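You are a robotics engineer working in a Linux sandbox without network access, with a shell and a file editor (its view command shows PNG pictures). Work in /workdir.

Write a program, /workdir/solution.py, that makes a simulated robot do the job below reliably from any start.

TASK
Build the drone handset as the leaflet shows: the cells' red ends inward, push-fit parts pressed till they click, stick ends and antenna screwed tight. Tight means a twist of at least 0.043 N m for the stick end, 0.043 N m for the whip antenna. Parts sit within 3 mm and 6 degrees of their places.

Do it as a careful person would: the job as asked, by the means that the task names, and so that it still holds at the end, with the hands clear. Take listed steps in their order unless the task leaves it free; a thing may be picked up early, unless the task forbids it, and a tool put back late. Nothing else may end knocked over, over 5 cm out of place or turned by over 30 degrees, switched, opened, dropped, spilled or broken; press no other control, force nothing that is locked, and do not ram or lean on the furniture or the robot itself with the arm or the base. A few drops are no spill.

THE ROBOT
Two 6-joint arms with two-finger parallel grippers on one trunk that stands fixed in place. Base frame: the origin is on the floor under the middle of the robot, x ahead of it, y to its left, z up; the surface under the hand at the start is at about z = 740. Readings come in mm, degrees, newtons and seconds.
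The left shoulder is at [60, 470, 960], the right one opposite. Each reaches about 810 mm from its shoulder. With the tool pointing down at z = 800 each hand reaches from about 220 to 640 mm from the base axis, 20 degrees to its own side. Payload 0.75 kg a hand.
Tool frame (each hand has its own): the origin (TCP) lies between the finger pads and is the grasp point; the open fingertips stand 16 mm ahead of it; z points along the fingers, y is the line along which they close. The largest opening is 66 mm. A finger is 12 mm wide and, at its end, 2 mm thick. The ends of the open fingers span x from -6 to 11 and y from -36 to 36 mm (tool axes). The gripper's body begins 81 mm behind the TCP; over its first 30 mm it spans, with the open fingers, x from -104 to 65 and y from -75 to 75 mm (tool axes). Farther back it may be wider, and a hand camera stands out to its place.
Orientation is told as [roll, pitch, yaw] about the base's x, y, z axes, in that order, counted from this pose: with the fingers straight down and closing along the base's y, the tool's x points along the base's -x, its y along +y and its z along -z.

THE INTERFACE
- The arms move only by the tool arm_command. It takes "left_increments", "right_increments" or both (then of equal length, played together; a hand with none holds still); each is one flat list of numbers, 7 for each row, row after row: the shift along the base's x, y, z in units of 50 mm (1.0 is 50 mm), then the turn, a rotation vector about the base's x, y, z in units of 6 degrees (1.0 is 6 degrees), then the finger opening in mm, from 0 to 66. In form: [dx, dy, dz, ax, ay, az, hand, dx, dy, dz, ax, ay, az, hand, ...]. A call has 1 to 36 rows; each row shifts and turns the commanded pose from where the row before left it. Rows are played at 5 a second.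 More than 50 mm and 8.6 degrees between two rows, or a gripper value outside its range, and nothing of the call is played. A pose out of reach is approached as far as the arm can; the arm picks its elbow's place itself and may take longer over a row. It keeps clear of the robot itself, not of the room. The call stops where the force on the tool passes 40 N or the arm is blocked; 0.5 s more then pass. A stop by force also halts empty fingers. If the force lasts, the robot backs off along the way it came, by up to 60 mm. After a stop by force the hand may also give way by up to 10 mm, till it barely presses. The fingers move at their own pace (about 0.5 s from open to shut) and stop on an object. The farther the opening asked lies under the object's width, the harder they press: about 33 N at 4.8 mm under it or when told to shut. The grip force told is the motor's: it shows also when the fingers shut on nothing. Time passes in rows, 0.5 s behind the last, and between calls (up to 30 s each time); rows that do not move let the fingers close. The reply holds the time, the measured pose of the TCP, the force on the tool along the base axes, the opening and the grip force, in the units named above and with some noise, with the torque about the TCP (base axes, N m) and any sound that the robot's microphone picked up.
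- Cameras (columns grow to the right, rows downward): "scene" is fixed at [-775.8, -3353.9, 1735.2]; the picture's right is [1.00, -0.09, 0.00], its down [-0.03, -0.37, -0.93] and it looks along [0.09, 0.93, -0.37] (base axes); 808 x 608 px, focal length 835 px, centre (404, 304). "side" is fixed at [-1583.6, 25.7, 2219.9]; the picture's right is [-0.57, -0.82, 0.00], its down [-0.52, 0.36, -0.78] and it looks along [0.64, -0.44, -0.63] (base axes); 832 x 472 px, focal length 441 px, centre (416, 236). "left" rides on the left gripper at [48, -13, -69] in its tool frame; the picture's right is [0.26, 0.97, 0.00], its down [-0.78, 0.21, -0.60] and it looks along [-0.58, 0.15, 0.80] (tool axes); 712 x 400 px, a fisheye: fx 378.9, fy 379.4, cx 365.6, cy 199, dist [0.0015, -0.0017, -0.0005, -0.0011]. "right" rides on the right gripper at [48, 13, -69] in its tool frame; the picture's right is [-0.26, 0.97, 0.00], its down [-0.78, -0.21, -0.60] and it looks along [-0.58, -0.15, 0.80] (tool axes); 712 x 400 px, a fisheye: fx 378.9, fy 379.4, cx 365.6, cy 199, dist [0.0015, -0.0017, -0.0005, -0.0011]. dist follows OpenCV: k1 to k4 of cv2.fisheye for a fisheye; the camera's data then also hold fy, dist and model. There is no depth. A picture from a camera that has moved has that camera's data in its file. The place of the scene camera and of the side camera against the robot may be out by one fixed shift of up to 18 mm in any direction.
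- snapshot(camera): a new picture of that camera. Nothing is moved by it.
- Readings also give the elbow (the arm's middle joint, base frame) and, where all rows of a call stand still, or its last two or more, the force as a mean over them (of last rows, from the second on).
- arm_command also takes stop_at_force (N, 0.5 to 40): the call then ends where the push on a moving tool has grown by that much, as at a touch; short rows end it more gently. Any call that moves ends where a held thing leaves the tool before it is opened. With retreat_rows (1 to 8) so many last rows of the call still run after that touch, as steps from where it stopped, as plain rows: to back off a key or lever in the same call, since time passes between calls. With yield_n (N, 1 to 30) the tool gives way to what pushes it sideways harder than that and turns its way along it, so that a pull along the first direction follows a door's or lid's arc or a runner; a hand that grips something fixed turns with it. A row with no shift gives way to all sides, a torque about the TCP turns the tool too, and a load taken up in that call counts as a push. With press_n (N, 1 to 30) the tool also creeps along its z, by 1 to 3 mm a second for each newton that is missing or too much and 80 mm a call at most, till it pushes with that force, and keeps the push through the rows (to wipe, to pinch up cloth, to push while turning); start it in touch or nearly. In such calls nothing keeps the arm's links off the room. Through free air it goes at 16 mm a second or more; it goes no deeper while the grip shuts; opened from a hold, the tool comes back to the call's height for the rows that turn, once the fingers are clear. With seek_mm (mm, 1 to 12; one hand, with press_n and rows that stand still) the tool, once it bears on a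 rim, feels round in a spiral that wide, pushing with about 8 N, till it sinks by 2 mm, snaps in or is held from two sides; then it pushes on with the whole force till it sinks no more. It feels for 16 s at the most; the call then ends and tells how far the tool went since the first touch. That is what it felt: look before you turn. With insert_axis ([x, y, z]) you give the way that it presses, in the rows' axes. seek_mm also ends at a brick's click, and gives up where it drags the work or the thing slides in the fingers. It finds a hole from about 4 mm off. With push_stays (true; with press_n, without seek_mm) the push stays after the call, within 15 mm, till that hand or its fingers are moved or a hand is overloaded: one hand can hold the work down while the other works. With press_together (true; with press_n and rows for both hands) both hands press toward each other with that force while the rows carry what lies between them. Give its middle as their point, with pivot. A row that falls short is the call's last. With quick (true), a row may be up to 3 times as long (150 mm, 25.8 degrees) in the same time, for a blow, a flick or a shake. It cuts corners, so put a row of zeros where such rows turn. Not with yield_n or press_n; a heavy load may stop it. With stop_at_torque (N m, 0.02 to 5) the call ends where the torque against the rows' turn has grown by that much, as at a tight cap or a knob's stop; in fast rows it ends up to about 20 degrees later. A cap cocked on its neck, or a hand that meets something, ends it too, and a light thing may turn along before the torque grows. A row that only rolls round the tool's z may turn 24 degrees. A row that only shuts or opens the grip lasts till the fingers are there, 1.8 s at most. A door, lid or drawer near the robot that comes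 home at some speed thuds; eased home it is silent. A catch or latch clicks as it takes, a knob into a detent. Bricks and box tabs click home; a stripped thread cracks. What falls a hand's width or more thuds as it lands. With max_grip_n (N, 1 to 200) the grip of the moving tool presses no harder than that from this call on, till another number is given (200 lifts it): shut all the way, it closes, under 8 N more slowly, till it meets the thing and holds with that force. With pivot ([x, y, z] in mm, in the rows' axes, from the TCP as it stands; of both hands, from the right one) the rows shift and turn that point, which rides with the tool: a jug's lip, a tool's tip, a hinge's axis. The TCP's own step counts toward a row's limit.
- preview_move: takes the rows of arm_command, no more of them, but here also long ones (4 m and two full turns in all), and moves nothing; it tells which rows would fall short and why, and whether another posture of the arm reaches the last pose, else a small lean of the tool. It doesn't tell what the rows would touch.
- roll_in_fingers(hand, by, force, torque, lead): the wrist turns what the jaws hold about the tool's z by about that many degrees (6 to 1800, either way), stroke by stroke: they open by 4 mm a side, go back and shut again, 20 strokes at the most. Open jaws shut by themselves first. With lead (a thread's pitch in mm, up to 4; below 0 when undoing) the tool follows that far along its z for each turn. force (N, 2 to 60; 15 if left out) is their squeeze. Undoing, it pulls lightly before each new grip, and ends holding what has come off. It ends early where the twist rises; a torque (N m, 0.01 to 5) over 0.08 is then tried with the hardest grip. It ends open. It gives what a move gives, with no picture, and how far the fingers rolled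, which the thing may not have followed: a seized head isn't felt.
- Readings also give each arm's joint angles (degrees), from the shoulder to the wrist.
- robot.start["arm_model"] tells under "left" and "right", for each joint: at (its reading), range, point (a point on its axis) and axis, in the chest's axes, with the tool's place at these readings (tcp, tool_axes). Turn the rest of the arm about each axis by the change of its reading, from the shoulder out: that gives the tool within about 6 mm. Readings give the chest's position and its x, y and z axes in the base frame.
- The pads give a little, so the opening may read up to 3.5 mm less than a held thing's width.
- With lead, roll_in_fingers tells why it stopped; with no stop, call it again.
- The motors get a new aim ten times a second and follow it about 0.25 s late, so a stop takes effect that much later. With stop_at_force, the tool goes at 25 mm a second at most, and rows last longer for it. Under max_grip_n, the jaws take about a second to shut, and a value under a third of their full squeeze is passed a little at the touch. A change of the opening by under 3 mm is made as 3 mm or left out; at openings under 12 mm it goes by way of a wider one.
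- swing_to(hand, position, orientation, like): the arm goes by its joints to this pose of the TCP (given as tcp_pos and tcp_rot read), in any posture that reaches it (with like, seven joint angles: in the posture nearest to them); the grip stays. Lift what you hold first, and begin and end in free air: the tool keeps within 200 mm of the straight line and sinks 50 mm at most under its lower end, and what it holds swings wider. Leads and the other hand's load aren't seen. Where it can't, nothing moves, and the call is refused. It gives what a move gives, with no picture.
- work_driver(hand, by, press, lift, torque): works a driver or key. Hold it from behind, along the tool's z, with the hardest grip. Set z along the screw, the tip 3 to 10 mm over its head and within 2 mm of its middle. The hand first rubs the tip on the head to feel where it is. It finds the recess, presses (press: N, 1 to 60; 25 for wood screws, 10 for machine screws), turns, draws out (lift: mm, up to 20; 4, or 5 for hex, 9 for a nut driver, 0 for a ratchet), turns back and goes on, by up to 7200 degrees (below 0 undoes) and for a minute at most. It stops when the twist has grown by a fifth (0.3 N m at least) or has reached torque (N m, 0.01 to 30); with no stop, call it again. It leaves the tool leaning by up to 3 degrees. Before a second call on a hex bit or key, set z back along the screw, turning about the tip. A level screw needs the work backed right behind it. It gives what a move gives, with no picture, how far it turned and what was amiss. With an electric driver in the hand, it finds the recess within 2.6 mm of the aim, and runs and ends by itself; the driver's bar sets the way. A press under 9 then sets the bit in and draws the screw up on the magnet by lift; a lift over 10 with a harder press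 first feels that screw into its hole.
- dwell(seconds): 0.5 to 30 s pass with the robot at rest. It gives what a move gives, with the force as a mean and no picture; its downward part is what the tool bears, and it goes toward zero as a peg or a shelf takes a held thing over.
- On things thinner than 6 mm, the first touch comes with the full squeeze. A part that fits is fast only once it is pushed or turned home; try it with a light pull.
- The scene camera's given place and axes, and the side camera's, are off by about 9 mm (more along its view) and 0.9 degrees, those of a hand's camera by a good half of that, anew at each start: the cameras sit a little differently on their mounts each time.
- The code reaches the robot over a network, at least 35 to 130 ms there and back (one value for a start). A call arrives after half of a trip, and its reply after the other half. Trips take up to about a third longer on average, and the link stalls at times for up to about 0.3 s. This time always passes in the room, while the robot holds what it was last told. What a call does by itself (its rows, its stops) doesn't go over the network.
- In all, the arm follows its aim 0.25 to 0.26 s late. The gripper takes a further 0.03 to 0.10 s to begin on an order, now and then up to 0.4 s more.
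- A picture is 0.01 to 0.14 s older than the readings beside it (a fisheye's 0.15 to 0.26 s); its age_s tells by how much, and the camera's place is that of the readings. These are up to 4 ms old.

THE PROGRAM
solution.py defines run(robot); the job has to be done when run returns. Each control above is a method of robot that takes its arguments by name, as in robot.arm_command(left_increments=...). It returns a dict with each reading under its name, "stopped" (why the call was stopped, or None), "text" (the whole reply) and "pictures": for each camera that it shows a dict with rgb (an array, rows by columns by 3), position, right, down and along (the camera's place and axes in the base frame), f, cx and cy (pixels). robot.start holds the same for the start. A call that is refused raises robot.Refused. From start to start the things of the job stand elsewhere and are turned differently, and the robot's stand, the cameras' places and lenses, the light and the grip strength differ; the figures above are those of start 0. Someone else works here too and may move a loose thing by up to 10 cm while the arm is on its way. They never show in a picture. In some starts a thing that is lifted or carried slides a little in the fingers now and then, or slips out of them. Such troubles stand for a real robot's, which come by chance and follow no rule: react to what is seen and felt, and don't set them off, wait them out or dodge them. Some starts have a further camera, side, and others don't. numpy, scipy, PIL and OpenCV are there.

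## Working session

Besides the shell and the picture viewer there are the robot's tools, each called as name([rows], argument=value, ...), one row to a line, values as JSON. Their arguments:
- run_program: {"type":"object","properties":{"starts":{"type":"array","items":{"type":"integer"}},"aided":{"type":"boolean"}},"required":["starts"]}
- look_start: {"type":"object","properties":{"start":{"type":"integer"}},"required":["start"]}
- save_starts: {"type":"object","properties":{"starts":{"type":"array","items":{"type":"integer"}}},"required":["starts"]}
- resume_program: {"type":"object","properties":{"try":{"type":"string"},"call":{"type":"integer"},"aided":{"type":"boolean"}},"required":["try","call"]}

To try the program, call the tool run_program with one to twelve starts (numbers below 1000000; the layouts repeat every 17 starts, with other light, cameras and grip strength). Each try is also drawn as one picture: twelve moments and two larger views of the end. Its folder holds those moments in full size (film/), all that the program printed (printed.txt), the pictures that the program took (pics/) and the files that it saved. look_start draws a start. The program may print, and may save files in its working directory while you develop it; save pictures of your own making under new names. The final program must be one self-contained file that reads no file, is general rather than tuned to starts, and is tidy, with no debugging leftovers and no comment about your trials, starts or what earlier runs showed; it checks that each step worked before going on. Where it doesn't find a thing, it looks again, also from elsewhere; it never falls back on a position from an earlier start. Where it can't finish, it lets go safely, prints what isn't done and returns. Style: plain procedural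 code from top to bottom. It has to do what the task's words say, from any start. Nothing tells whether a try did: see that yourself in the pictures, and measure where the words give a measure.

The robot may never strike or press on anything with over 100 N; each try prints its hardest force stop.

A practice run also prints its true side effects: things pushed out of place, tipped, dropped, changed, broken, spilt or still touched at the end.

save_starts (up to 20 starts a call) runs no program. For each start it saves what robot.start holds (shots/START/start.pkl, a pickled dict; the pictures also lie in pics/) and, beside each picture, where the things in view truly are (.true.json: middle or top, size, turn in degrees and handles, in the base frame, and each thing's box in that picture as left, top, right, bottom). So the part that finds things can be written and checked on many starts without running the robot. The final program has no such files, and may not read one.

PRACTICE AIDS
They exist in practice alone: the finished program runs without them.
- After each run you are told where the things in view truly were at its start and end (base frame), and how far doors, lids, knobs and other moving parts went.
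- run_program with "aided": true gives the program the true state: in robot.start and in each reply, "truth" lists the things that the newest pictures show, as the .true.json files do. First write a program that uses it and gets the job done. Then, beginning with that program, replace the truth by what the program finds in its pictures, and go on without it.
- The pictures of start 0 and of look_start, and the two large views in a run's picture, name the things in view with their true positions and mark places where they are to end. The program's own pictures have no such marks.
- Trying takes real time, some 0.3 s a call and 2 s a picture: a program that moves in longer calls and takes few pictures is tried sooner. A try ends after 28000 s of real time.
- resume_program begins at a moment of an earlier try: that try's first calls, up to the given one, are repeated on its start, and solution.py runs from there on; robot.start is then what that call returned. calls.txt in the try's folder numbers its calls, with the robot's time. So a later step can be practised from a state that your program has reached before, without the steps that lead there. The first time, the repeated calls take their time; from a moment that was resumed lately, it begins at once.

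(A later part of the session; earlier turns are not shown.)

```bash
cd /workdir && cat src/82_fit.py src/85_shell.py src/90_main.py dev/harness.py
```

```text
# ---------------------------------------------------------------- fitting

def handset_solids():
    fitted = [part for part in world.parts if part.seat is not None]
    return SOLIDS["back shell"] + [solid for part in fitted for solid in moved(SOLIDS[part.kind], part.seat)]


def sight_handset(view, spans=(5, 18)):
    """Takes the pose of the handset from a view of the left hand, searching wider and wider; gives the fit or None."""
    arm, camera, model = arms["left"], camera_pose(view), make_model(handset_solids(), 2)
    hidden = ~view.free
    if arm.holding:
        hidden = hidden | silhouette(SOLIDS[arm.holding.kind], inv(arm.mount) @ arm.holding.in_hand, 3)
    for span in spans:
        turns = sorted(np.arange(-(span // 5), span // 5 + 1) * 3, key=abs)[:25]
        found = search(view, model, [inv(camera) @ world.shell @ frame(rotation=yaw * Z) for yaw in turns], span,
                       spread((0.7, 0.7, 2), (4, 4, 1.5)), 3 + span / 40, 1 + span // 8, (10, 6, 4, 2.5), hidden=hidden)
        debug("handset", None, span, found.score, found.length, untwist(inv(world.shell) @ camera @ found.in_camera))
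        if found.score > (0.3 if span == spans[-1] else 0.4) and found.length > 100:
            world.shell = camera @ found.in_camera
            return found
    return None


def locate_handset():
    """Looks at the handset from above, if need be from farther off and from other sides, and takes its pose anew."""
    target = world.shell[:3, 3] + 10 * Z
    for nearest, swing, spans in ((230, 0, (18,)), (330, 0, (60,)), (330, 35, (120,)), (330, -35, (120,))):
        poses = [looking("left", target, distance, heading(target - shoulder("left")) + swing, 62 - less)
                 for less in (0, 12) for distance in range(nearest, 420, 20)]
        for pose in [pose for pose in poses if reachable("left", pose, 3)][:1]:
            travel("left", pose, None if arms["left"].holding else OPEN)
            if sight_handset(take_view("left"), spans):
                world.shell = frame((*world.shell[:2, 3], world.table), heading(world.shell[:, 0]) * Z)
                return
    raise Trouble("the handset was not found")


def look_at_work():
    """Takes the poses of the handset and of the part in the left hand from one picture; tells whether it could."""
    arm, view = arms["left"], take_view("left")
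    part, before = arm.holding, arm.holding.in_hand
    if part.kind != "front shell" and not sight_handset(view):
        return False
    others = moved(handset_solids(), inv(tool_pose("left") @ part.in_hand) @ world.shell)
    found = fit_held(view, part, spread((0.3, 0.3, 1), (0.8, 0.3, 0.3), part.in_hand), others=others)
    debug("work", part, view, found, untwist(part.in_hand @ inv(before)))
    return True


def misfit(goal):
    """The pose of the held part, as rotation vector and shift, against its goal in the back shell."""
    return untwist(inv(world.shell @ goal) @ tool_pose("left") @ arms["left"].holding.in_hand)


def line_up(seat, goal):
    """Brings the held part over its seat, turned as it has to be; gives the force that a free descent reads."""
    part = arms["left"].holding
    tallest = max(solid.starts[:, 2].max() for solid in handset_solids())
    hover = goal @ frame(seat.hover * Z)
    high = goal @ frame(max(seat.hover + 10, tallest + 6 - goal[2, 3]) * Z)
    for _ in range(3):
        travel("left", world.shell @ high @ inv(part.in_hand))
        if look_at_work():
            break
        locate_handset()
    else:
        raise Trouble("the handset was not recognised")
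    if not reachable("left", world.shell @ goal @ inv(part.in_hand)):
        raise Trouble("the place of the %s is out of reach" % part.kind)
    if norm(misfit(high)[3:5]) > 4:
        move("left", world.shell @ high @ inv(part.in_hand), speed=8, pause=0)
    move("left", world.shell @ hover @ inv(part.in_hand), speed=8)
    free_force = arms["left"].force[2]
    size = norm(MODELS[part.kind].points[:, :2], axis=1).max() if KINDS[part.kind].symmetry else 1
    look_at_work()
    for _ in range(3):
        error = misfit(hover)
        debug("hover", None, error)
        if abs(error[2]) < max(0.25, np.degrees(0.25 / size)) and norm(error[:2]) < 1.5:
            break
        move("left", world.shell @ hover @ inv(part.in_hand), speed=8)
    return free_force


def toward(goal, offset=(0, 0)):
    """The level shift that would bring the held part this far beside its goal."""
    return (world.shell @ goal)[:3, :3] @ np.r_[offset - misfit(goal)[3:5], 0]


def enter(seat, goal, free_force):
    """Lowers the held part into its seat; each time it lands on the rim it is lifted, shifted and lowered again."""
    arm, clicks, landings = arms["left"], world.clicks, []
    part = arm.holding
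    for _ in range(5):
        error = misfit(goal)
        if error[5] < seat.rim + 4.5 and norm(error[3:5]) < 1.5:
            break
        nudge("left", toward(goal) - np.clip(error[5] - seat.rim - 3, -2, 4) * Z, part.in_hand[:3, 3])
    for _ in range(40):
        error, point = misfit(goal), part.in_hand[:3, 3]
        gap, load = error[5] - seat.rim, arm.force[2] - free_force
        debug("enter", None, error, round(gap, 1), round(load, 1), len(landings))
        if gap < -min(2.2, 0.5 * seat.rim) or world.clicks > clicks or (landings and gap < min(min(landings), 1.5) - 2.2):
            return True
        if len(landings) > 14:
            break
        if load > (2 if gap < 2 else 4):
            landings.append(gap)
            if len(landings) == 3 and min(landings) > 2 and part.kind != "front shell":
                sight = apply(part.in_hand, KINDS[part.kind].middle) - arm.mount[:3, 3]
                part.in_hand = shifted(part.in_hand, sight * min(landings) / sight[2])
                landings = [0.0] * 3
                debug("slid", None, gap)
            look_at_work()
            offset = circle(137.5 * len(landings))[0] * np.clip(0.2 * (len(landings) - 2), 0, 1.6)
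            went = hop("left", 0.8 * toward(goal, offset) + np.clip((load - 4) / 3, -1, 2.5) * Z, 0, point, 2)
        elif gap > 1 and not landings:
            went = hop("left", 0.8 * toward(goal) - (gap + 1) * Z, 0, point, 0.5 * (gap > 2))
        else:
            went = hop("left", -1.6 * Z, 0, point, 0)
        if not went:
            break
    return False


def screw_tight(seat, goal):
    arm = arms["left"]
    width, hard = arm.gap, 0
    axis = joints_for("left", world.shell @ goal @ frame((KINDS[seat.kind].tip + 15) * Z, TOOL_DOWN))
    anchor("left", joints_for("left", shifted(tool_pose("left"), -2 * Z)))
    roll("left", 135)
    grips = [8] * 11 + [12, 16, 22, 33]
    k = 0
    while k < len(grips):
        move("left", gap=width + 12, max_grip_n=grips[k])
        anchor("left", np.r_[axis[:5], arm.aim[5]])
        roll("left", -135)
        back, where = arm.twist, misfit(goal)[3:]
        debug("screwview", None)
        move("left", gap=0, pause=7)
        twists = []
        for to in np.linspace(-135, 135, 8)[1:]:
            roll("left", to)
            twists.append(arm.twist)
        debug("stroke", None, k, grips[k], where, back, twists, float(np.median(twists)), arm.gap)
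        if np.median(twists) > 0.165 and k < 11:
            hard += 1
            k = 10 if hard == 2 else k
        k += 1
    move("left", gap=width + 12, max_grip_n=200)
    roll("left", 0)


def fit_part(part, seat):
    """Takes a part, puts it into its seat and drives it home."""
    if part.kind == "front shell":
        plan = plan_fitting(part, seat)
        travel("left", world.shell @ plan.goal @ frame(seat.hover * Z + 5 * Z) @ plan.grip, OPEN)
        if not sight_handset(take_view("left")):
            locate_handset()
    plan = pick(part, lambda part: plan_fitting(part, seat))
    debug("checkpoint", None, "held", plan)
    insert(seat, plan)


def insert(seat, plan):
    part, clicks = arms["left"].holding, world.clicks
    if not any(enter(seat, plan.goal, line_up(seat, plan.goal)) for _ in range(2)):
        raise Trouble("the %s did not go into its place" % part.kind)
    press("left", (6, 13, 19, 23) if seat.joint == "clicks" else (6,), 6, clicks if seat.joint == "clicks" else np.inf)
    debug("home", None, world.clicks - clicks, misfit(plan.goal))
    if seat.joint == "screws":
        screw_tight(seat, plan.goal)
    let_go("left", plan.release)
    part.seat = plan.goal
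    move("left", gap=OPEN)
    view = take_view("left")
    sight_handset(view)
    found = fit(view, MODELS[part.kind], inv(camera_pose(view)) @ world.shell @ part.seat, spread(2, (0.5, 0.5, 3)), (7, 4, 2.5))
    debug("done", part, view, found, untwist(inv(world.shell @ part.seat) @ camera_pose(view) @ found.in_camera))


# ---------------------------------------------------------------- bringing the back shell within reach

def shell_way(shift):
    """Poses of the back shell along a straight shift over the table."""
    return [shifted(world.shell, share * shift) for share in np.linspace(0, 1, int(norm(shift) / 15) + 2)]


def in_the_way(shift):
    """The parts that the back shell, or the fingers that draw it, would meet on this shift."""
    if norm(shift) < 1:
        return []
    frames = inv(np.array(shell_way(shift)))
    return [part for part in world.parts
            if (np.abs(placed(frames @ part.pose, some_points(part.kind))[..., :2]) < [102, 77]).all(2).any()]


def plan_shell():
    """The shift of the back shell that brings all seats under the left hand and leaves least to clear away."""
    outline_points = np.array([(x, y, 0) for x in range(-95, 96, 10) for y in range(-72, 73, 12)], float)
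    choices = []
    for shift in np.array(list(itertools.product(range(-150, 31, 10), range(-20, 301, 10), [0]))):
        place = world.shell[:3, 3] + shift
        distance = norm((place - shoulder("left"))[:2])
        if 380 < distance < 490 and place[0] > 365:
            cost = max(0, distance - 445) + 0.3 * max(0, 250 - place[1]) + 0.1 * norm(shift) + 20 * (norm(shift) > 0)
            cost += sum(130 if part.kind == "front shell" else 60 for part in in_the_way(shift))
            cost += 1000 * (headroom(world.clutter, np.array(shell_way(shift)[1:]), outline_points).min() < -6)
            choices.append((cost, shift))
    return min(choices, key=lambda choice: choice[0])[1]


def draw_shell(shift):
    """Takes the back shell by its wall and slides it over the table."""
    maps = room(height_map())
    grips = [frame((x, y, 24), yaw * Z) @ frame(rotation=TOOL_DOWN) @ frame(rotation=tilt * Y) @ frame(-4 * X)
             for x, y, yaws in ((-90.45, 0, (90, -90)), (90.45, 0, (90, -90)), (0, -68.65, (0, 180)))
             for yaw in yaws for tilt in (0, -15, -30)]
    costs = [reach_cost("left", np.array([standoff(world.shell @ grip), world.shell @ grip, shifted(world.shell @ grip, shift)])).sum()
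             + 0.5 * angle(grip[:3, 2], -Z) - 10 * unit(shift) @ unit(world.shell[:3, :3] @ grip[:3, 3])
             + 100 * (headroom(maps[1], (world.shell @ grip)[None], finger_points(18))[0] < 0) for grip in grips]
    grip = grips[np.argmin(costs)]
    travel("left", standoff(world.shell @ grip), 18)
    move("left", standoff(world.shell @ grip, 14), speed=15)
    settle("left", standoff(world.shell @ grip, 14), (1.5, 3))
    move("left", world.shell @ grip, speed=8)
    move("left", gap=0, pause=3)
    held = inv(tool_pose("left")) @ world.shell
    move("left", *[pose @ inv(held) for pose in shell_way(shift)[1:]], speed=17)
    world.shell = tool_pose("left") @ held
    move("left", gap=18, pause=2)
    move("left", lifted("left", tool_pose("left"), 35), speed=15, pause=0)


def bring_shell():
    """Clears the way for the back shell and draws it to where the left hand reaches all of it."""
    shift = plan_shell()
    if norm(shift) > 0:
        world.reserved = shell_way(shift)
        for part in in_the_way(shift):
            attempt(carry, part)
        world.reserved = []
        locate_handset()
        draw_shell(shift)
    locate_handset()


# ---------------------------------------------------------------- the job

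def take_stock(views):
    find_parts(views)
    map_clutter(views)


def search_table():
    """Looks over the whole table again, from other places than before."""
    world.rounds += 1
    shift = (0, 25, -25, 12, -12)[world.rounds % 5]
    take_stock(look_round("right", shift) + look_round("left", shift))


def free_hands():
    """Sets down whatever the hands still hold, and lifts them."""
    for hand, arm in arms.items():
        if arm.holding and arm.gap > 2:
            move(hand, lifted(hand, tool_pose(hand), 30), speed=12)
            put_down(hand)
        if arm.holding:
            arm.holding.pose, arm.holding = tool_pose(hand) @ arm.holding.in_hand, None


def recover(part):
    """Forgets where a part was taken to be, and looks for it."""
    free_hands()
    world.parts = [other for other in world.parts if other is not part]
    wanted = missing(part.kind)
    take_stock(look_about(middle_of(part)))
    if missing(part.kind) == wanted:
        search_table()


def attempt(step, part, *more):
    """Does a step with a part; tells whether it worked, and finds the part anew if not."""
    try:
        step(part, *more)
        return True
    except Trouble as trouble:
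        print("Trying again:", trouble)
        debug("TROUBLE", None, trouble)
        world.failures.append(world.goal)
        recover(part)
        return False


def loose(kind=None):
    return [part for part in world.parts if part.seat is None and kind in (None, part.kind)]


def unstack():
    """Moves the parts that lie on other things to the bare table, and looks at what was under them."""
    for _ in range(8):
        resting = [part for part in loose() if not part.flat and not upright(part) and plan_carrying(part)]
        if not resting:
            return
        part = max(resting, key=lambda part: middle_of(part)[2])
        place = middle_of(part)
        if attempt(carry, part) and any(map(missing, KINDS)):
            take_stock(look_about(place))


def fill(seat):
    """Gets a part of the right kind ready and fits it into this seat."""
    for _ in range(6):
        plans = [(plan_fitting(part, seat), part) for part in loose(seat.kind)]
        ready = [(plan.cost, part) for plan, part in plans if plan]
        if ready:
            if attempt(fit_part, min(ready, key=lambda entry: entry[0])[1], seat):
                return
            continue
        plans = [(plan_carrying(part), part) for part in loose(seat.kind)]
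        movable = [(plan.cost, part) for plan, part in plans if plan]
        if movable:
            attempt(carry, min(movable, key=lambda entry: entry[0])[1])
        else:
            search_table()
    raise Trouble("the %s could not be fitted" % seat.kind)


def get_ready():
    """Calibrates the arms and finds everything on the table."""
    for hand in HANDS:
        find_mount(hand)
    for shift in (0, 25, -25):
        views = look_round("right", shift) + look_round("left", shift)
        sighting = find_shell(views)
        if sighting:
            break
    else:
        raise Trouble("the back shell was not found")
    sightings = [sighting]
    adjust(sightings)
    for hand in HANDS:
        calibrate(hand, sightings)
    debug("views", None, views)
    take_stock(views)
import os;os.environ["OMP_NUM_THREADS"]="1";os.environ["OPENBLAS_NUM_THREADS"]="1"
import sys,glob,pickle,time,types,traceback,re
import numpy as np,cv2
cv2.setNumThreads(1)
np.set_printoptions(precision=2,suppress=True,linewidth=200)
def source(): return ''.join(open(f).read() for f in sorted(glob.glob('/workdir/src/*.py')))
def load(text=None):
    m=types.ModuleType('main');sys.modules['main']=m;exec(compile(text or source(),'main.py','exec'),m.__dict__);return m
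class Spy:
    def __init__(s,robot,n=0):
        s.robot=robot;s.start=robot.start;s.Refused=robot.Refused;s.n=n;s.f=open('trace.txt','w',buffering=1);s.truth={};s.spent={};s.log=[];s.cap=4200;s.t0=time.time();s.note(robot.start);s.last=robot.start
    def note(s,r):
        if r.get('truth'): s.truth=r['truth']
    def say(s,*a): print(f'[{s.n}]',*a,file=s.f)
    def __getattr__(s,name):
        def call(**kw):
            if time.time()-s.t0>s.cap: raise RuntimeError('time cap')
            t=time.time();r=getattr(s.robot,name)(**kw);s.spent[name]=s.spent.get(name,0)+time.time()-t;s.n+=1;s.note(r)
            if name=='snapshot': s.rgb=r['pictures'][kw['camera']]['rgb'];return r
            s.log.append((s.n,name,kw,{k:v for k,v in r.items() if k not in('pictures','truth')}))
            s.last=r;h=kw.get('hand') or ('right' if 'right_increments' in kw else 'left')
            extra=[l for l in r['text'].split('\n') if not re.match(r'(time|left_|right_|chest|left joints|right joints)',l)]
            rows=len(kw.get(h+'_increments',[]))//7
            s.say(' ',name[:4],h[0],rows,{k:v for k,v in kw.items() if 'incr' not in k and k!='hand'} or '',r[h+'_tcp_pos'],r[h+'_tcp_rot'],'F',r.get(h+'_mean force',r[h+'_ft_force']),'g',r[h+'_finger_gap'],r[h+'_grip_force'],'t',r['time'],r['stopped'] or '',' / '.join(extra))
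            return r
        return call
def overlay(m,view,model,pose,name,label='',crop=True,im=None,**scene):
    e=m.outline(view,model,pose,**scene);s=2
    if im is None: im=cv2.resize((255*np.clip(view.image[...,::-1],0,1)**.8).astype(np.uint8),None,fx=s,fy=s,interpolation=cv2.INTER_CUBIC)
    if len(e.points):
        u=(m.project(m.apply(pose,e.points))+.5)*s-.5
        for p,n in zip(u,e.across):
            t=np.array([n[1],-n[0]])*.7;cv2.line(im,tuple(((p-t)*16).astype(int)),tuple(((p+t)*16).astype(int)),(255,0,255),1,cv2.LINE_AA,4)
    if name is None: return im
    im=im[::-1,::-1].copy();cv2.putText(im,label,(5,20),0,.7,(0,255,255),2);cv2.imwrite(name,im,[1,88])
def pack(v):
    d=dict(vars(v));d.pop('hues',None);d['image']=(np.clip(v.image,0,1.59)*160).round().astype(np.uint8);return d
def unpack(m,d):
    v=m.Record(**d);v.image=d['image'].astype(np.float32)/160;v.hues=m.hues(cv2.GaussianBlur(v.image,(0,0),.8));return v
def instrument(m,spy,keep=True):
    os.makedirs('views',exist_ok=True);take=m.take_view
    def take_view(hand):
        v=take(hand);v.n=spy.n
        if keep: pickle.dump(dict(view=pack(v),arms=m.arms,table=m.world.table,shell=getattr(m.world,'shell',None),truth=spy.truth),open(f'views/{spy.n:04d}.pkl','wb'))
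        return v
    m.take_view=take_view
def checkpoint(m,spy,name):
    w={k:v for k,v in vars(m.world).items() if k not in('robot','reading')}
    pickle.dump(dict(n=spy.n,world=w,arms=m.arms),open(f'cp_{name}.pkl','wb'));spy.say('CHECKPOINT',name)
def restore(m,robot,path):
    d=pickle.load(open(path,'rb'));spy=Spy(robot,d['n']);vars(m.world).update(d['world']);m.arms.update(d['arms']);m.world.robot=spy;vars(m.world).setdefault('clicks',0);m.note(robot.start)
    for a in m.arms.values(): a.holding=getattr(a,'holding',None)
    for k,v in dict(clutter=None,parts=[],reserved=[],rounds=0,clicks=0,failures=[],goal=None).items(): vars(m.world).setdefault(k,v)
    return spy
def extra(m,spy,path):
    m.m=m;m.spy=spy;m.overlay=overlay;m.truth_of=truth_of;exec(compile(open(path).read(),path,'exec'),m.__dict__)
def plot(grid,name,w=370,h=240):
    rows=[]
    for row in grid:
        ims=[]
        for x,Ys in row:
            im=np.full((h,w,3),255,np.uint8);Ys=np.array(Ys,float).reshape(len(x),-1);lo,hi=Ys.min(),Ys.max()+1e-9;x=np.array(x,float)
            for y,c in zip(Ys.T,((0,0,220),(0,160,0),(220,0,0),(0,0,0))):
                p=np.c_[40+(x-x.min())/np.ptp(x)*(w-50),h-15-(y-lo)/(hi-lo)*(h-25)].astype(np.int32);cv2.polylines(im,[p],False,c,1,cv2.LINE_AA)
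                for q in p: cv2.circle(im,tuple(q),2,c,-1)
            for t,p in ((f'{hi:.2f}',(0,12)),(f'{lo:.2f}',(0,h-15)),(f'{x.min():.2f}',(40,h-2)),(f'{x.max():.2f}',(w-45,h-2))): cv2.putText(im,t,p,0,.4,(0,0,0))
            ims.append(im)
        rows.append(np.hstack(ims))
    cv2.imwrite(name,np.vstack(rows))
def debugging(m,spy):
    os.makedirs('dbg',exist_ok=True)
    def fmt(a): return np.round(a,1) if isinstance(a,np.ndarray) else round(a,2) if isinstance(a,float) else a
    def debug(tag,part,*a):
        if part is not None:
            view,found,*a=a;im=None
            if a and isinstance(a[0],tuple):
                (model,shell,hidden),*a=a;im=overlay(m,view,model,shell.in_camera,None,hidden=hidden);a=[shell.score,*a]
            overlay(m,view,m.MODELS[part.kind],found.in_camera,f'dbg/{spy.n:04d}_{tag}.jpg',f'{spy.n} {part.kind} {found.score:.2f}',im=im);a=[part.kind,found.score,*a]
        if tag=='views': pickle.dump([pack(v) for v in a[0]],open('survey.pkl','wb'));checkpoint(m,spy,'cal');return
        if tag=='screwview':
            m.take_view('left');spy.say('# screwtrue',truth_of(m,spy,m.arms['left'].holding));return
        if tag=='stroke': a=[*a,spy.last['left_grip_force']]
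        if tag=='checkpoint': m.world.plan=a[1];checkpoint(m,spy,f'{a[0]}{sum(p.seat is not None for p in m.world.parts)}');return
        if tag in('work','hand','close','done'): a=[*a,'TRUE',truth_of(m,spy,part)]
        spy.say('#',tag,*map(fmt,a))
    m.debug=debug
def truth_of(m,spy,part):
    T=[t for t in (spy.truth or []) if t['name'].endswith(part.kind) and 'centre' in t]
    h=[h for h,a in m.arms.items() if a.holding is part];c=(m.tool_pose(h[0])@part.in_hand)[:3,3] if h else part.pose[:3,3]
    if not T: return ''
    t=min(T,key=lambda t:np.linalg.norm(np.array(t['centre'])-c));return ' '.join(str(int(v)) for v in (*t['centre'][:2],t['foot_top_z'][0],t['yaw'],t['tilt']))
def drive(robot,resume=None,upto=19,hook=None,skip=True):
    """resume: 'NNN_startS/name' of a checkpoint"""
    m=load();t0=time.time()
    if resume:
        run,name=resume.split('/');spy=restore(m,robot,f'/workdir/runs/{run}/cp_{name}.pkl')
    else: spy=Spy(robot);name='';m.begin(spy)
    instrument(m,spy);debugging(m,spy)
    if hook: hook(m,spy)
    try:
        if not name: m.get_ready()
        if name=='cal': m.take_stock([unpack(m,d) for d in pickle.load(open(f'/workdir/runs/{run}/survey.pkl','rb'))[:27]])
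        if name:
            for h in m.HANDS: m.anchor(h)
        if name in('','cal'):
            spy.say('# parts',[(p.kind,round(float(p.merit),2),p.flat) for p in m.world.parts if p.merit<.5 or not p.flat],'missing',[k for k in m.KINDS if m.missing(k)]);checkpoint(m,spy,'stock')
        if name in('','cal','stock'): m.unstack();m.bring_shell();checkpoint(m,spy,'shell')
        first=sum(p.seat is not None for p in m.world.parts)
        for k in (range(first,upto) if isinstance(upto,int) else upto):
            spy.say('# SEAT',k,m.SEATS[k].kind,'real',round(time.time()-t0))
            try:
                if name.startswith('held') and m.arms['left'].holding: m.insert(m.SEATS[k],m.world.plan)
                else: m.fill(m.SEATS[k])
            except m.Trouble as e:
                if not skip: raise
                spy.say('# SKIPPED',e);print('SKIPPED',e)
            checkpoint(m,spy,f'done{k}')
        if hasattr(m,'finish') and upto==19: m.finish()
    except Exception as e:
        spy.say('# END',repr(e));spy.say(traceback.format_exc()[-900:]);print('END',repr(e))
    pickle.dump(spy.log,open('log.pkl','wb'))
    print({k:round(v) for k,v in spy.spent.items()},'calls',spy.n,'sim',spy.last['time'],'real',round(time.time()-t0),'fitted',sum(p.seat is not None for p in m.world.parts))
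```

```bash
cd /workdir && for s in 0 1 2 3 4 5; do echo "== $s"; grep -E "# (SEAT|home|done|SKIPPED|TROUBLE)" runs/040_start$s/trace.txt | sed -E 's/ +/ /g; s/\[ /[/g' | awk '/SEAT/{printf "\n%s %s:",$4,$5;next} /home/{sub(/.*# home/,"");printf " H%s",$0;next} /# done/{sub(/.*# done [a-z ]+/,"");printf " D %s",$0;next} {sub(/.*# /,"");printf " !%s",substr($0,1,50)}' | cut -c1-190; echo; done
```

```text
== 0

0 main: H 0 [0.1 -0. -0.6 0.1 0.2 0.1] D 0.61 [0.3 0.1 -0.5 0. -0. 0.5] TRUE 428 151 746 -90 0
1 display: H 1 [0.2 0.5 -0.5 -0.9 -0.3 -0.2] D 0.87 [0. 0.1 -0.2 -0.1 0. 0. ] TRUE 413 150 754 -89 0
2 radio: H 1 [0.2 -0.1 -0. 0.5 1.2 -1. ] D 0.61 [-0.2 -0. -0.2 0.1 0.1 0.1] TRUE 448 150 754 -89 0
3 fan: H 1 [0.2 -0.1 -0.4 0.6 -0.3 -0.1] D 0.62 [0.1 -0.4 -0.1 0.2 -0.1 0.7] TRUE 448 150 764 1 0
4 cell: H 0 [0.2 0.4 -0.1 0.5 0.1 -0.3] D 0.29 [0.9 -2. -0.6 0. -0.2 -0. ] TRUE 376 96 751 91 0
5 cell: H 0 [0.3 -0.4 0.4 1.9 1.2 -1. ] D 0.42 [-0.4 -0.6 0. 0.2 0.2 0.2] TRUE 374 202 750 -89 11
6 speaker: !TROUBLE the speaker could not be lifted !SKIPPED the speaker could not be fitted
7 switch: H 1 [-0.1 0.2 0.1 0.5 0.4 0.5] D 0.51 [-0.2 -0.9 0.1 -0. -0.1 1.3] TRUE 477 76 746 -89 1
8 switch: H 1 [-0.4 -0.2 -0.3 -0.1 0.2 0.4] D 0.45 [-0.9 0.1 0.4 -0.2 0.1 0.8] TRUE 476 102 746 -89 1
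9 switch: H 1 [-0.7 -0.1 0.3 0.1 -0.8 -1.8] D 0.5 [-1.4 0.1 0.4 -0.3 -0.1 1.5] TRUE 474 199 746 92 0
10 switch: !TROUBLE the switch is not where it was H 1 [0.6 -0.1 -0.6 0.5 0.4 -1.1] D 0.53 [0.3 -1.4 0.2 -0. -0.1 1.4] TRUE 475 199 746 91 0
11 gimbal: H 0 [-0.8 -0.3 -0.4 0.1 -0.4 -0.3] D 0.64 [-0.1 0.2 0.2 -0. -0.3 -0.9] TRUE 428 94 746 91 0
12 gimbal: H 0 [-0.2 0.1 0.2 0.9 -0.5 -0.6] D 0.65 [0.3 0.4 0.3 -0. -0.2 -0.9] TRUE 426 204 746 1 0
13 front: H 0 [0.3 0.9 0.2 0.8 0.9 3.6] D 0.72 [0. 0.1 -0. -0. 0. 0.1] TRUE 
14 knob: !SKIPPED the knob could not be fitted
15 knob: !SKIPPED the knob could not be fitted
16 stick: H 0 [-0.5 0.1 -0.2 -0.6 -3.8 6.3] D 0.11 [0.3 -0.5 0. -0.1 -0. 0.3] TRUE 441 85 775 -120 87
17 stick: H 0 [0.4 -0.3 0.3 1.5 0.7 2.6] D 0.15 [-0.4 0.5 -0. 0.2 0.1 3.1] TRUE 418 192 775 -20 76
18 antenna: !TROUBLE the antenna did not go into its place H 0 [-0.6 -0.6 0.5 -1.7 1.8 3.1]

== 1
 !TROUBLE the fingers did not get round the cell
0 main: H 0 [0.5 -0.3 -0.2 0.5 -0.6 0.3] D 0.64 [0. 0.1 -0.2 0. -0.1 0.4] TRUE 447 248 746 -90 0
1 display: H 1 [0.1 0.1 -0. 0.8 1.2 -0.5] D 0.87 [-0.1 0.1 -0.1 0. -0.1 0.1] TRUE 432 247 754 -90 0
2 radio: H 1 [-0.7 0.1 -0.6 -0. -0.6 -1.2] D 0.61 [0.3 -0.8 -0.4 0.1 -0.2 -0.5] TRUE 467 247 754 90 0
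3 fan: H 1 [0.1 0. 0.1 1.2 -0.1 -0.5] D 0.45 [1.4 -0.7 -0. 0.1 0.2 1. ] TRUE 467 247 764 -90 0
4 cell: H 0 [-0.2 0.4 -0. 0.4 -0.1 1.4] D 0.47 [-0.7 0.5 -0.5 -0.1 0.3 1.4] TRUE 394 194 751 90 0
5 cell: H 0 [0.2 -0.4 -0.2 -0.3 0.1 0.2] D 0.43 [0.2 -0.9 -0.6 0.2 -0.1 0.5] TRUE 394 300 749 -90 18
6 speaker: H 0 [-0.3 -0.3 0.1 0.7 -0.5 -1. ] D 0.83 [0.3 0.9 0. -0. 0.3 0.6] TRUE 392 247 746 -41 0
7 switch: H 1 [0.2 0.1 0.4 0.1 -0.1 -0.4] D 0.46 [-1.2 -0.3 -0.2 -0.1 -0.1 1. ] TRUE 494 173 746 90 0
8 switch: H 1 [0.1 -0. -0.1 0.7 -0.1 -1.4] D 0.45 [0.4 -1. -0.5 0.3 0.1 0.9] TRUE 494 198 746 -180 1
9 switch: H 1 [0.9 -0.3 0.2 -0.5 1.8 -3.1] D 0.49 [1.1 0.4 -0.1 -0.1 0.2 0.8] TRUE 493 296 746 -90 0
10 switch: H 1 [-0.5 -0.3 -0.1 -0.7 -0. -1.1] D 0.52 [0.6 -0.6 -0.2 0.4 0. 0.5] TRUE 494 321 746 180 0
11 gimbal: H 0 [-0.3 0.2 0.6 0.2 -0.1 -0.6] D 0.71 [0.4 0.7 0.4 -0.2 0.1 -1. ] TRUE 444 191 746 0 0
12 gimbal: H 0 [0.4 0.2 0.3 1.1 -0.2 -0.5] D 0.69 [-0.5 0.3 0.4 0.5 -0.2 -1.2] TRUE 445 301 746 0 0
13 front: H 0 [0.3 -0.9 -0.8 -0.9 1.4 3.5] D 0.75 [-0. -0.1 -0.1 -0.1 -0.1 -0. ] TRUE 443 248 758 -91 2
14 knob: !SKIPPED the knob could not be fitted
15 knob: !SKIPPED the knob could not be fitted
16 stick: !TROUBLE the fingers did not close on the stick end !TROUBLE the stick end was not seen twice in the sa H 0 [0.1 -0.6 -0.2 1. -1.1 -2.2] D 0.16 [-0.1 0.8 -0. 0.2 -0. 2.7] TRUE 445 
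17 stick: H 0 [0.2 -0.2 0.2 -1.1 1. 0.4] D 0.31 [-2.1 0.1 0. -0. 0.4 -1.8] TRUE 446 302 784 101 0
18 antenna: H 0 [0.1 -0.2 -0.4 -0.5 -1.2 -1.2] D 0.18 [0.9 0.3 -0.1 -0.1 -0.6 -1.8] TRUE 542 243 779 117 0

== 2

0 main: H 0 [0.2 -0. -0.1 0.5 -0.3 0.5] D 0.55 [0.4 -0. -0.2 0.2 0. 0.2] TRUE 486 317 746 -90 0
1 display: H 1 [-0.1 -0.2 -0.2 0.1 0.8 -0.6] D 0.86 [-0. 0. -0.1 0. -0. 0.1] TRUE 471 317 754 90 0
2 radio: H 1 [-0.8 0.2 -0.2 -0.4 -1.3 -1. ] D 0.57 [0.2 0.2 -0.3 -0.1 -0.2 -0.1] TRUE 506 317 754 -90 0
3 fan: H 1 [-0. -0.4 0.2 0.9 -0.3 0. ] D 0.64 [0.1 -0.6 -0.2 0.1 -0.1 1.2] TRUE 506 316 764 -90 0
4 cell: H 0 [-0. -0.4 -0.1 -1.1 -0.5 0.5] D 0.42 [-0.4 -1.7 0.3 -0.3 0.1 0.3] TRUE 433 263 751 90 0
5 cell: H 0 [-0.2 0.2 -0.4 -0.5 0.4 -0.2] D 0.41 [0. -2.7 -0.4 -0. 0.2 -0.7] TRUE 433 370 751 -90 0
6 speaker: H 0 [1.4 -0.5 -0.3 -0.4 -0.7 -0.2] D 0.81 [0.6 -0.5 0. 0. -0.3 0.1] TRUE 431 317 746 -76 0
7 switch: H 1 [-0.1 0.2 -0.4 0.2 0.2 -0.2] D 0.53 [-0.3 -0.4 -0.7 0.1 0.2 0.4] TRUE 532 242 746 -1 1
8 switch: H 1 [0.2 0.3 -0. 1. 0. -1.5] D 0.46 [-0.3 -0.6 -0. 0.2 -0. 0.7] TRUE 533 267 746 90 1
9 switch: H 1 [-0.1 -0.2 -0. 1.1 0.1 -1.2] D 0.51 [0.3 -1. -0.5 0.2 0.2 0.7] TRUE 534 365 746 90 0
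10 switch: H 1 [0.4 0.2 -0.5 0.3 0.6 -1. ] D 0.48 [0.1 -0.3 -0.1 -0.1 0.1 0.2] TRUE 534 390 746 -91 0
11 gimbal: H 0 [0. -0.1 0.1 -0.2 -0.7 -0.4] D 0.68 [0.3 -0.2 0.3 -0.2 -0.5 -1.7] TRUE 484 260 746 -90 0
12 gimbal: H 0 [-1.6 -0. 0.6 0.3 -1.6 -0.2] D 0.6 [0.4 0.3 0.9 -0. -0.4 -1. ] TRUE 485 371 746 0 0
13 front: H 0 [0.7 -0.5 0.2 0.6 2.4 2.6] D 0.77 [-0.1 -0. -0.2 -0.1 -0. 0. ] TRUE 482 316 758 -90 2
14 knob: !SKIPPED the knob could not be fitted
15 knob: !SKIPPED the knob could not be fitted
16 stick: H 0 [0. -0.1 -0.3 1.4 1.2 -1.4] D 0.12 [1.1 -0.6 0. -0.2 -0.1 -0.7] TRUE 485 261 784 -114 0
17 stick: !SKIPPED the stick end could not be fitted
18 antenna: H 0 [0.2 0.2 -0.5 -1.8 0.1 2.5] D 0.54 [-0.2 0.3 -0.1 -0.6 -0.2 0.1] TRUE 538 312 779 -156 0

== 3

0 main: H 0 [-0.1 -0.3 0.1 -0. 0.7 0.2] D 0.59 [0.4 0.1 -0.2 -0.1 0. 0.5] TRUE 446 248 746 -91 0
1 display: H 1 [0.2 0.1 -0.3 -0.6 -0.6 -0.5] D 0.86 [0. -0.1 -0.4 -0.1 0.1 0.1] TRUE 430 247 754 -91 0
2 radio: H 1 [-0.8 -0. -0.1 -0.1 -1.1 -1.5] D 0.58 [0.2 -0.3 -0.2 -0.1 -0. 0.3] TRUE 465 247 754 -91 0
3 fan: H 1 [-0.1 0.2 -0. -0.7 0.5 0.1] D 0.63 [0.1 0.3 -0.1 -0.3 0.1 0.6] TRUE 466 246 764 0 0
4 cell: H 0 [0.9 -0.8 -0.5 0.3 -0.1 3.6] D 0.29 [-0.8 1.2 -1.7 -0.1 0.3 0.4] TRUE 392 192 750 90 14
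5 cell: H 0 [0.1 -0.1 -0.1 0.5 -0.5 -1.3] D 0.34 [1.1 -1.1 -0.2 0.1 -0.3 -0.8] TRUE 392 301 751 -91 0
6 speaker: H 0 [-0.2 -0.1 -0. -0.5 -0.5 -0.4] D 0.82 [0.1 0.8 -0. 0. 0.3 0.5] TRUE 389 248 746 -123 0
7 switch: H 1 [-0.3 0.5 0.5 -0.1 0.2 -0.8] D 0.47 [1.1 -0.1 0.2 0.4 -0.1 1.6] TRUE 490 173 746 -90 0
8 switch: !TROUBLE the switch is not where it was H 1 [0.2 0.1 0.6 -0.6 -0.2 -0.8] D 0.4 [0.1 1.2 -0.4 -0.2 0.2 1.4] TRUE 491 198 746 -90 0
9 switch: H 1 [-0.8 0. 0.2 -0.1 0.7 -1. ] D 0.51 [0.4 0.1 0.1 0.2 -0. 1.2] TRUE 492 295 746 -90 1
10 switch: H 1 [-0.2 1. -0.1 -0.2 0.1 -1. ] D 0.5 [1.1 0.7 0. 0. -0. 1.4] TRUE 492 320 746 179 0
11 gimbal: H 0 [0.4 -0.2 0.4 -0.3 0.5 -0.5] D 0.7 [-0.3 -0.2 0.5 -0.1 0.3 -1.2] TRUE 442 192 746 180 0
12 gimbal: H 0 [-0.1 -0.3 -0. 0.1 -0.9 -0.4] D 0.63 [0.3 0.8 0.2 -0.4 -0.2 -0.7] TRUE 443 302 746 -1 0
13 front: !TROUBLE the front shell did not go into its place H 0 [0.3 -0.3 0.1 0.9 1.8 1. ] D 0.79 [0. 0. 0. -0.1 0.1 -0.1] TRUE 439 247 759 -91 0
14 knob: H 1 [-0.1 0.1 -0.1 -1.4 -0.1 -1.9] D 0.62 [-0.9 -2.3 -0.1 -0.5 0. -0.7] TRUE 493 222 777 -153 0
15 knob: H 1 [0.6 -0.3 -0. -0.4 -0.8 -1. ] D 0.62 [1.4 -1.2 -0.1 -0.2 -0.3 -1.1] TRUE 493 270 776 45 0
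16 stick: !TROUBLE the stick end is not where it was H 0 [-0.1 0.1 -0.3 -0. 1.3 2.7] D 0.32 [0.6 0.3 0. 0.1 -0. -0.9] TRUE 459 174 784 -142 0
17 stick: H 0 [-0.3 -0.1 0.1 -0.7 -0.9 3.3] D 0.25 [-0.1 0.6 -0. 0.1 -0. -1.1] TRUE 467 271 784 158 0
18 antenna: H 0 [-0.1 0.2 0.1 -0. 0.4 2.3]

== 4

0 main: H 0 [-0.2 -0.1 -0. -0.2 0.4 0.5] D 0.59 [0.5 -0.1 -0.1 -0.1 0. 0.3] TRUE 445 219 746 -90 0
1 display: H 1 [0.4 -0.3 0.1 0.5 1. -0.3] D 0.84 [-0. 0.1 -0.3 0.1 -0.1 0.2] TRUE 429 218 754 -90 0
2 radio: H 1 [0.5 0. -0.1 0.8 1.6 -1.8] D 0.57 [0.3 0.4 -0.2 0.1 0.1 0.4] TRUE 465 217 754 90 0
3 fan: H 1 [0.3 0.3 -0.2 0.8 -0.1 -0.3] D 0.59 [0.8 -0.4 0.1 0.4 0.1 0.3] TRUE 465 217 764 180 0
4 cell: H 0 [-0.2 -0.4 -0.2 -0.6 0.8 0.3] D 0.32 [0.4 -1.7 -0.3 -0.2 -0.1 0.5] TRUE 390 164 751 90 0
5 cell: H 0 [0.4 0.3 -0.7 0.5 0.3 -0.8] D 0.38 [0.8 -1. -0.5 0.1 -0.2 0. ] TRUE 392 270 751 -91 0
6 speaker: H 0 [-0.2 -0.7 -0.4 -0.6 -0.3 -1.3] D 0.81 [0.6 -0.8 -0. 0.2 -0.2 0.4] TRUE 389 218 746 -11 0
7 switch: H 1 [0. 0.4 0.3 -0.5 0.1 -1.3] D 0.4 [-0.3 1.6 -0.2 -0. 0.1 1.2] TRUE 490 143 746 180 0
8 switch: H 1 [0.5 0.4 -0.1 -0.2 -0.8 -1.9] D 0.35 [-0.8 0.9 -0.8 -0.1 -0.2 1.1] TRUE 492 167 746 -180 1
9 switch: H 1 [-0.4 0.1 0.2 0.4 -0.2 1.3] D 0.42 [0.7 -0.2 -0.5 -0. 0. 1.2] TRUE 490 267 746 90 2
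10 switch: H 1 [0.2 -0.2 -0.4 0.6 -0.4 -1.6] D 0.49 [-1.2 -0.3 -0.2 -0.1 0.1 1.4] TRUE 489 292 746 1 0
11 gimbal: H 0 [-0. 0.4 0.2 0.4 0.2 -0.3] D 0.69 [-0. 0.6 0.2 0.3 -0. -1. ] TRUE 444 162 746 2 0
12 gimbal: !SKIPPED the gimbal could not be fitted
13 front: H 0 [-0.1 -0.4 -0.3 -0.8 0.6 3.5] D 0.75 [-0.1 -0. -0.1 0. 0. 0.1] TRUE 440 218 758 -89 2
14 knob: !SKIPPED the knob could not be fitted
15 knob: !SKIPPED the knob could not be fitted
16 stick: H 0 [0.2 0.1 -0.3 2.1 0.9 -2.1] D 0.15 [0.1 0.5 0. 0.1 -0. 2.4] TRUE 444 162 784 67 0
17 stick: !TROUBLE the stick end is not where it was !TROUBLE the stick end is not where it was !TROUBLE the stick end is not where it was !TROUBLE the stick end is not where it was !SKIPPED
18 antenna: H 0 [-0. -0.3 -0.1 0.4 -1.7 -1.1] D 0.04 [-0. 0.8 -0. 0. -0.1 1.4] TRUE 484 262 779 141 0

== 5

0 main: H 0 [-1.2 0.6 -0.1 -0. -0.3 0.2] D 0.62 [0.1 -0.1 -0.1 -0. -0.1 0.3] TRUE 447 247 746 -90 0
1 display: H 1 [-0.1 0.1 0.3 0.2 0.8 -0.5] D 0.86 [-0.2 0. 0. 0.1 -0.1 0. ] TRUE 431 247 754 90 0
2 radio: H 1 [-1.2 0.2 -0.5 -1.1 -2.9 -3.3] D 0.65 [0.4 0.3 -0.3 0. -0.2 0. ] TRUE 468 246 754 90 0
3 fan: H 1 [-0. -0.2 0.1 -0.6 0.5 1. ] D 0.65 [-0.1 0.2 0.1 -0.2 0.1 0.9] TRUE 468 246 764 90 0
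4 cell: H 0 [-0.2 -0.8 -0.3 0.2 -0.2 0.8] D 0.35 [0. -1.9 -0.7 0.4 0.1 -0.1] TRUE 394 194 751 89 1
5 cell: !TROUBLE the arm was stopped on its way !SKIPPED the cell could not be fitted
6 speaker: H 0 [-0.1 -1.1 0.2 -5.8 1.8 1.9] D 0.15 [-0.2 0.8 0. 0.5 0.1 -3.2] TRUE 396 244 746 2 52
7 switch: H 1 [-0. 0.2 0. 0.4 -0.4 0.3] D 0.5 [-1.4 0.1 0.1 -0.2 -0.1 1.1] TRUE 498 173 746 89 1
8 switch: H 1 [-0. -0.3 0. -0. 0.2 0.1] D 0.45 [0. -1.4 -0.4 0.3 -0.1 1.4] TRUE 498 198 746 90 0
9 switch: !TROUBLE the switch did not go into its place H 1 [0.3 -0.1 0.4 0.5 -0.6 -1.5] D 0.56 [-0.6 -0.5 0.5 0. 0.1 0.5] TRUE 496 197 746 89 0
10 switch: !TROUBLE the switch is not where it was H 1 [0.3 -0.8 -0.2 -0.2 0.4 -0.7] D 0.52 [-0.1 -1. 0.2 -0. -0.1 0.7] TRUE 498 320 746 -91 0
11 gimbal: H 0 [0.4 0.2 -0.5 0.4 -0.3 -0.2] D 0.69 [0.4 0.4 -0.3 -0.2 -0.4 -1.1] TRUE 448 191 746 -91 0
12 gimbal: !TROUBLE the gimbal did not go into its place !TROUBLE the gimbal did not go into its place !TROUBLE the gimbal did not go into its place
```

```bash
cd /workdir && for s in 0 3; do echo "== $s"; awk '/# SEAT 13/{p=1} /# SEAT 14/{p=0} p' runs/040_start$s/trace.txt | grep -E "# |press_n" | sed -E 's/ +/ /g; s/\[ /[/g' | cut -c1-200 | tail -32; done; ls runs/040_start0 runs/040_start0/film; ls start0 start0/pics
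```

```text
== 0
[872] # SEAT 13 front shell real 2300
[874] # handset 5 0.51 1963.49 [0.3 0.5 0.1 -0.2 -0.1 0.1]
[876] # close front shell 0.82 0.82 [-0.1 0.1 -0.1 -0.1 -0.2 -2.4] TRUE 594 465 740 28 0
[879] # gripped [-0.1 -0. -0.1 0.2 1.8 0.6] 25.1 24
[881] # hand front shell 0.74 [0.1 0.2 0.1 0.3 0.1 2.4] TRUE 592 467 769 28 0
[883] # work front shell 0.69 [0. -0.1 -0. 0.1 0.1 0.1] TRUE 423 150 801 -89 0
[885] # work front shell 0.75 [-0.1 -0. 0. -0. -0.1 -0. ] TRUE 423 150 781 -89 0
[885] # hover [0.1 -0.1 0.1 -1.3 -0.4 0.1]
[889] # enter [0.1 -0.1 -0. 0.6 -0.3 10. ] 2.7 -0.2 0
[890] # enter [0.3 -0. 0. 0.6 0.2 7.5] 0.2 1.8 0
[891] # enter [0.3 -0.1 0. 0.7 0.2 7. ] -0.3 4.2 0
[892] # work front shell 0.74 [0.1 0.2 0. -0.1 0. 0.1] TRUE 
[893] # enter [0.1 0.3 0. -0. -0.2 6.5] -0.8 2.6 1
[894] # work front shell 0.74 [0.1 0.1 -0.1 -0.1 0.1 0. ] TRUE 
[895] # enter [0.1 0.5 0.1 -0.2 -0.6 5.4] -1.9 3.2 2
[896] # work front shell 0.74 [-0.4 0.4 -0.2 0.2 -0.5 -0.3] TRUE 
[897] # enter [0.6 0.9 0.3 -0.3 -0.4 5.4] -1.9 2.5 3
[898] # work front shell 0.73 [0.4 0.1 0.1 -0.3 0.4 0.2] TRUE 
[899] # enter [0.2 1.2 0.2 -0.3 -0.4 5. ] -2.3 4.5 4
[900] arm_ l 6 {'press_n': 6, 'insert_axis': [0.0, 0.0, -1.0]} [447.4, 148.6, 800.0] [-2.1, -1.7, -83.4] F [-5.03, 4.79, 7.75] g 25.1 33.4 t 1453.1 
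[900] # pressed 6 0 1.1
[901] arm_ l 6 {'press_n': 13, 'insert_axis': [0.0, 0.0, -1.0]} [447.7, 148.3, 799.7] [-2.1, -1.8, -83.5] F [-7.6, 7.05, 13.69] g 25.1 32.5 t 1454.9 
[901] # pressed 13 0 0.31
[902] arm_ l 6 {'press_n': 19, 'insert_axis': [0.0, 0.0, -1.0]} [448.1, 148.1, 799.7] [-2.1, -1.8, -83.5] F [-8.25, 7.07, 19.36] g 25.1 33.3 t 1456.7 
[902] # pressed 19 0 0.0
[903] arm_ l 6 {'press_n': 23, 'insert_axis': [0.0, 0.0, -1.0]} [448.4, 148.1, 799.7] [-2.1, -1.9, -83.4] F [-6.47, 6.29, 22.96] g 25.3 31.9 t 1458.5 
[903] # pressed 23 0 0.01
[904] # home 0 [0.3 0.9 0.2 0.8 0.9 3.6]
[908] # handset 5 0.55 857.83 [-0.8 1.6 0.3 0. 0.3 4.2]
[908] # done front shell 0.72 [0. 0.1 -0. -0. 0. 0.1] TRUE 
== 3
[756] # enter [0.2 -1.4 -0.1 0.1 0.4 7.7] 0.4 5.9 13
[757] # work front shell 0.74 [0. 0.1 -0. -0.4 0. 0.1] TRUE 440 247 761 -91 2
[758] # enter [0.1 -1.1 -0.1 -0.1 0.1 7. ] -0.3 3.3 14
[759] # work front shell 0.75 [-0. -0.4 0.1 0.4 -0. -0.1] TRUE 439 248 761 -91 2
[760] # enter [0.1 -1.5 -0.1 -0.3 0.1 7.2] -0.1 2.4 15
[760] # TROUBLE the front shell did not go into its place
[764] arm_ l 4 {'press_n': 3, 'insert_axis': [0.0, 0.0, -1.0]} [428.8, 449.2, 775.8] [3.2, 3.2, 0.6] F [-0.07, 0.43, 6.52] g 25.3 32.8 t 1373.3 
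[764] # pressed 3 -inf 0.7
[765] # placed [0.1 -0.3 -0. 0.4 -0.7 -0.3]
[775] # handset 5 0.52 1715.23 [0. -0.2 -0.2 0.4 -1.4 0.8]
[777] # close front shell 0.82 0.82 [0.1 0. 0.1 0.7 -0.2 -0.3] TRUE 426 426 740 -1 0
[780] # gripped [0. 0.1 0.1 -0.1 0.8 0.5] 15.2 14.4
[782] # hand front shell 0.74 [0.1 -0.2 -0.1 0.2 0.1 0.2] TRUE 424 426 770 -1 0
[784] # work front shell 0.73 [-0. 0. 0. 0. -0. -0.] TRUE 439 248 801 -91 1
[786] # work front shell 0.79 [-0. 0.1 -0.1 -0.3 0. 0.1] TRUE 439 248 781 -91 1
[786] # hover [-0.2 -0. 0.1 -0.1 0.4 0.6]
[789] # enter [-0.2 0. -0.1 -0.2 -0.9 9. ] 1.7 -0.9 0
[790] # enter [-0.2 0. 0. -0.2 -0.8 7.7] 0.4 0.2 0
[791] # enter [-0.2 -0.1 0. -0.1 -0.6 6. ] -1.3 1.8 0
[792] # enter [-0.1 -0.1 0. -0.1 -0.4 5.7] -1.6 1.7 0
[793] # enter [0. -0.2 0.1 -0.3 0.1 4.7] -2.6 3.9 0
[794] arm_ l 6 {'press_n': 6, 'insert_axis': [0.0, 0.0, -1.0]} [465.7, 247.8, 796.9] [0.9, -0.5, 0.8] F [-1.26, 1.39, 8.12] g 15.2 33.2 t 1427.7 
[794] # pressed 6 0 0.6
[795] arm_ l 6 {'press_n': 13, 'insert_axis': [0.0, 0.0, -1.0]} [466.5, 247.2, 794.8] [0.8, -0.8, 0.7] F [-2.09, 1.69, 12.69] g 15.2 32.9 t 1429.4 
[795] # pressed 13 0 2.11
[796] arm_ l 6 {'press_n': 19, 'insert_axis': [0.0, 0.0, -1.0]} [466.8, 246.7, 793.9] [0.7, -0.8, 0.7] F [-4.58, 3.04, 18.87] g 15.2 33.2 t 1431.2 
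[796] # pressed 19 0 0.89
[797] arm_ l 6 {'press_n': 23, 'insert_axis': [0.0, 0.0, -1.0]} [466.8, 246.7, 793.9] [0.7, -0.9, 0.7] F [-6.81, 4.21, 23.36] g 15.2 33.9 t 1432.9 
[797] # pressed 23 0 0.0
[798] # home 0 [0.3 -0.3 0.1 0.9 1.8 1. ]
[802] # handset 5 0.65 983.25 [-0.1 0.8 0.5 0.1 0.5 1.6]
[802] # done front shell 0.79 [0. 0. 0. -0.1 0.1 -0.1] TRUE 439 247 759 -91 0
runs/040_start0:
calls.txt
cp_cal.pkl
cp_done0.pkl
cp_done1.pkl
cp_done10.pkl
cp_done11.pkl
cp_done12.pkl
cp_done13.pkl
cp_done14.pkl
cp_done15.pkl
cp_done16.pkl
cp_done17.pkl
cp_done2.pkl
cp_done3.pkl
cp_done4.pkl
cp_done5.pkl
cp_done6.pkl
cp_done7.pkl
cp_done8.pkl
cp_done9.pkl
cp_held0.pkl
cp_held1.pkl
cp_held10.pkl
cp_held11.pkl
cp_held12.pkl
cp_held13.pkl
cp_held14.pkl
cp_held15.pkl
cp_held2.pkl
cp_held3.pkl
cp_held4.pkl
cp_held5.pkl
cp_held6.pkl
cp_held7.pkl
cp_held8.pkl
cp_held9.pkl
cp_shell.pkl
cp_stock.pkl
dbg
film
film.png
log.pkl
pics
printed.txt
solution.py
survey.pkl
trace.txt
views

runs/040_start0/film:
00_0s.png
01_48s.png
02_112s.png
03_274s.png
04_423s.png
05_654s.png
06_897s.png
07_1109s.png
08_1381s.png
09_1895s.png
10_2335s.png
11_2813s.png
start0:
pics

start0/pics:
000_left.json
000_left.png
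000_right.json
000_right.png
000_scene.json
000_scene.png
000_side.json
000_side.png
```

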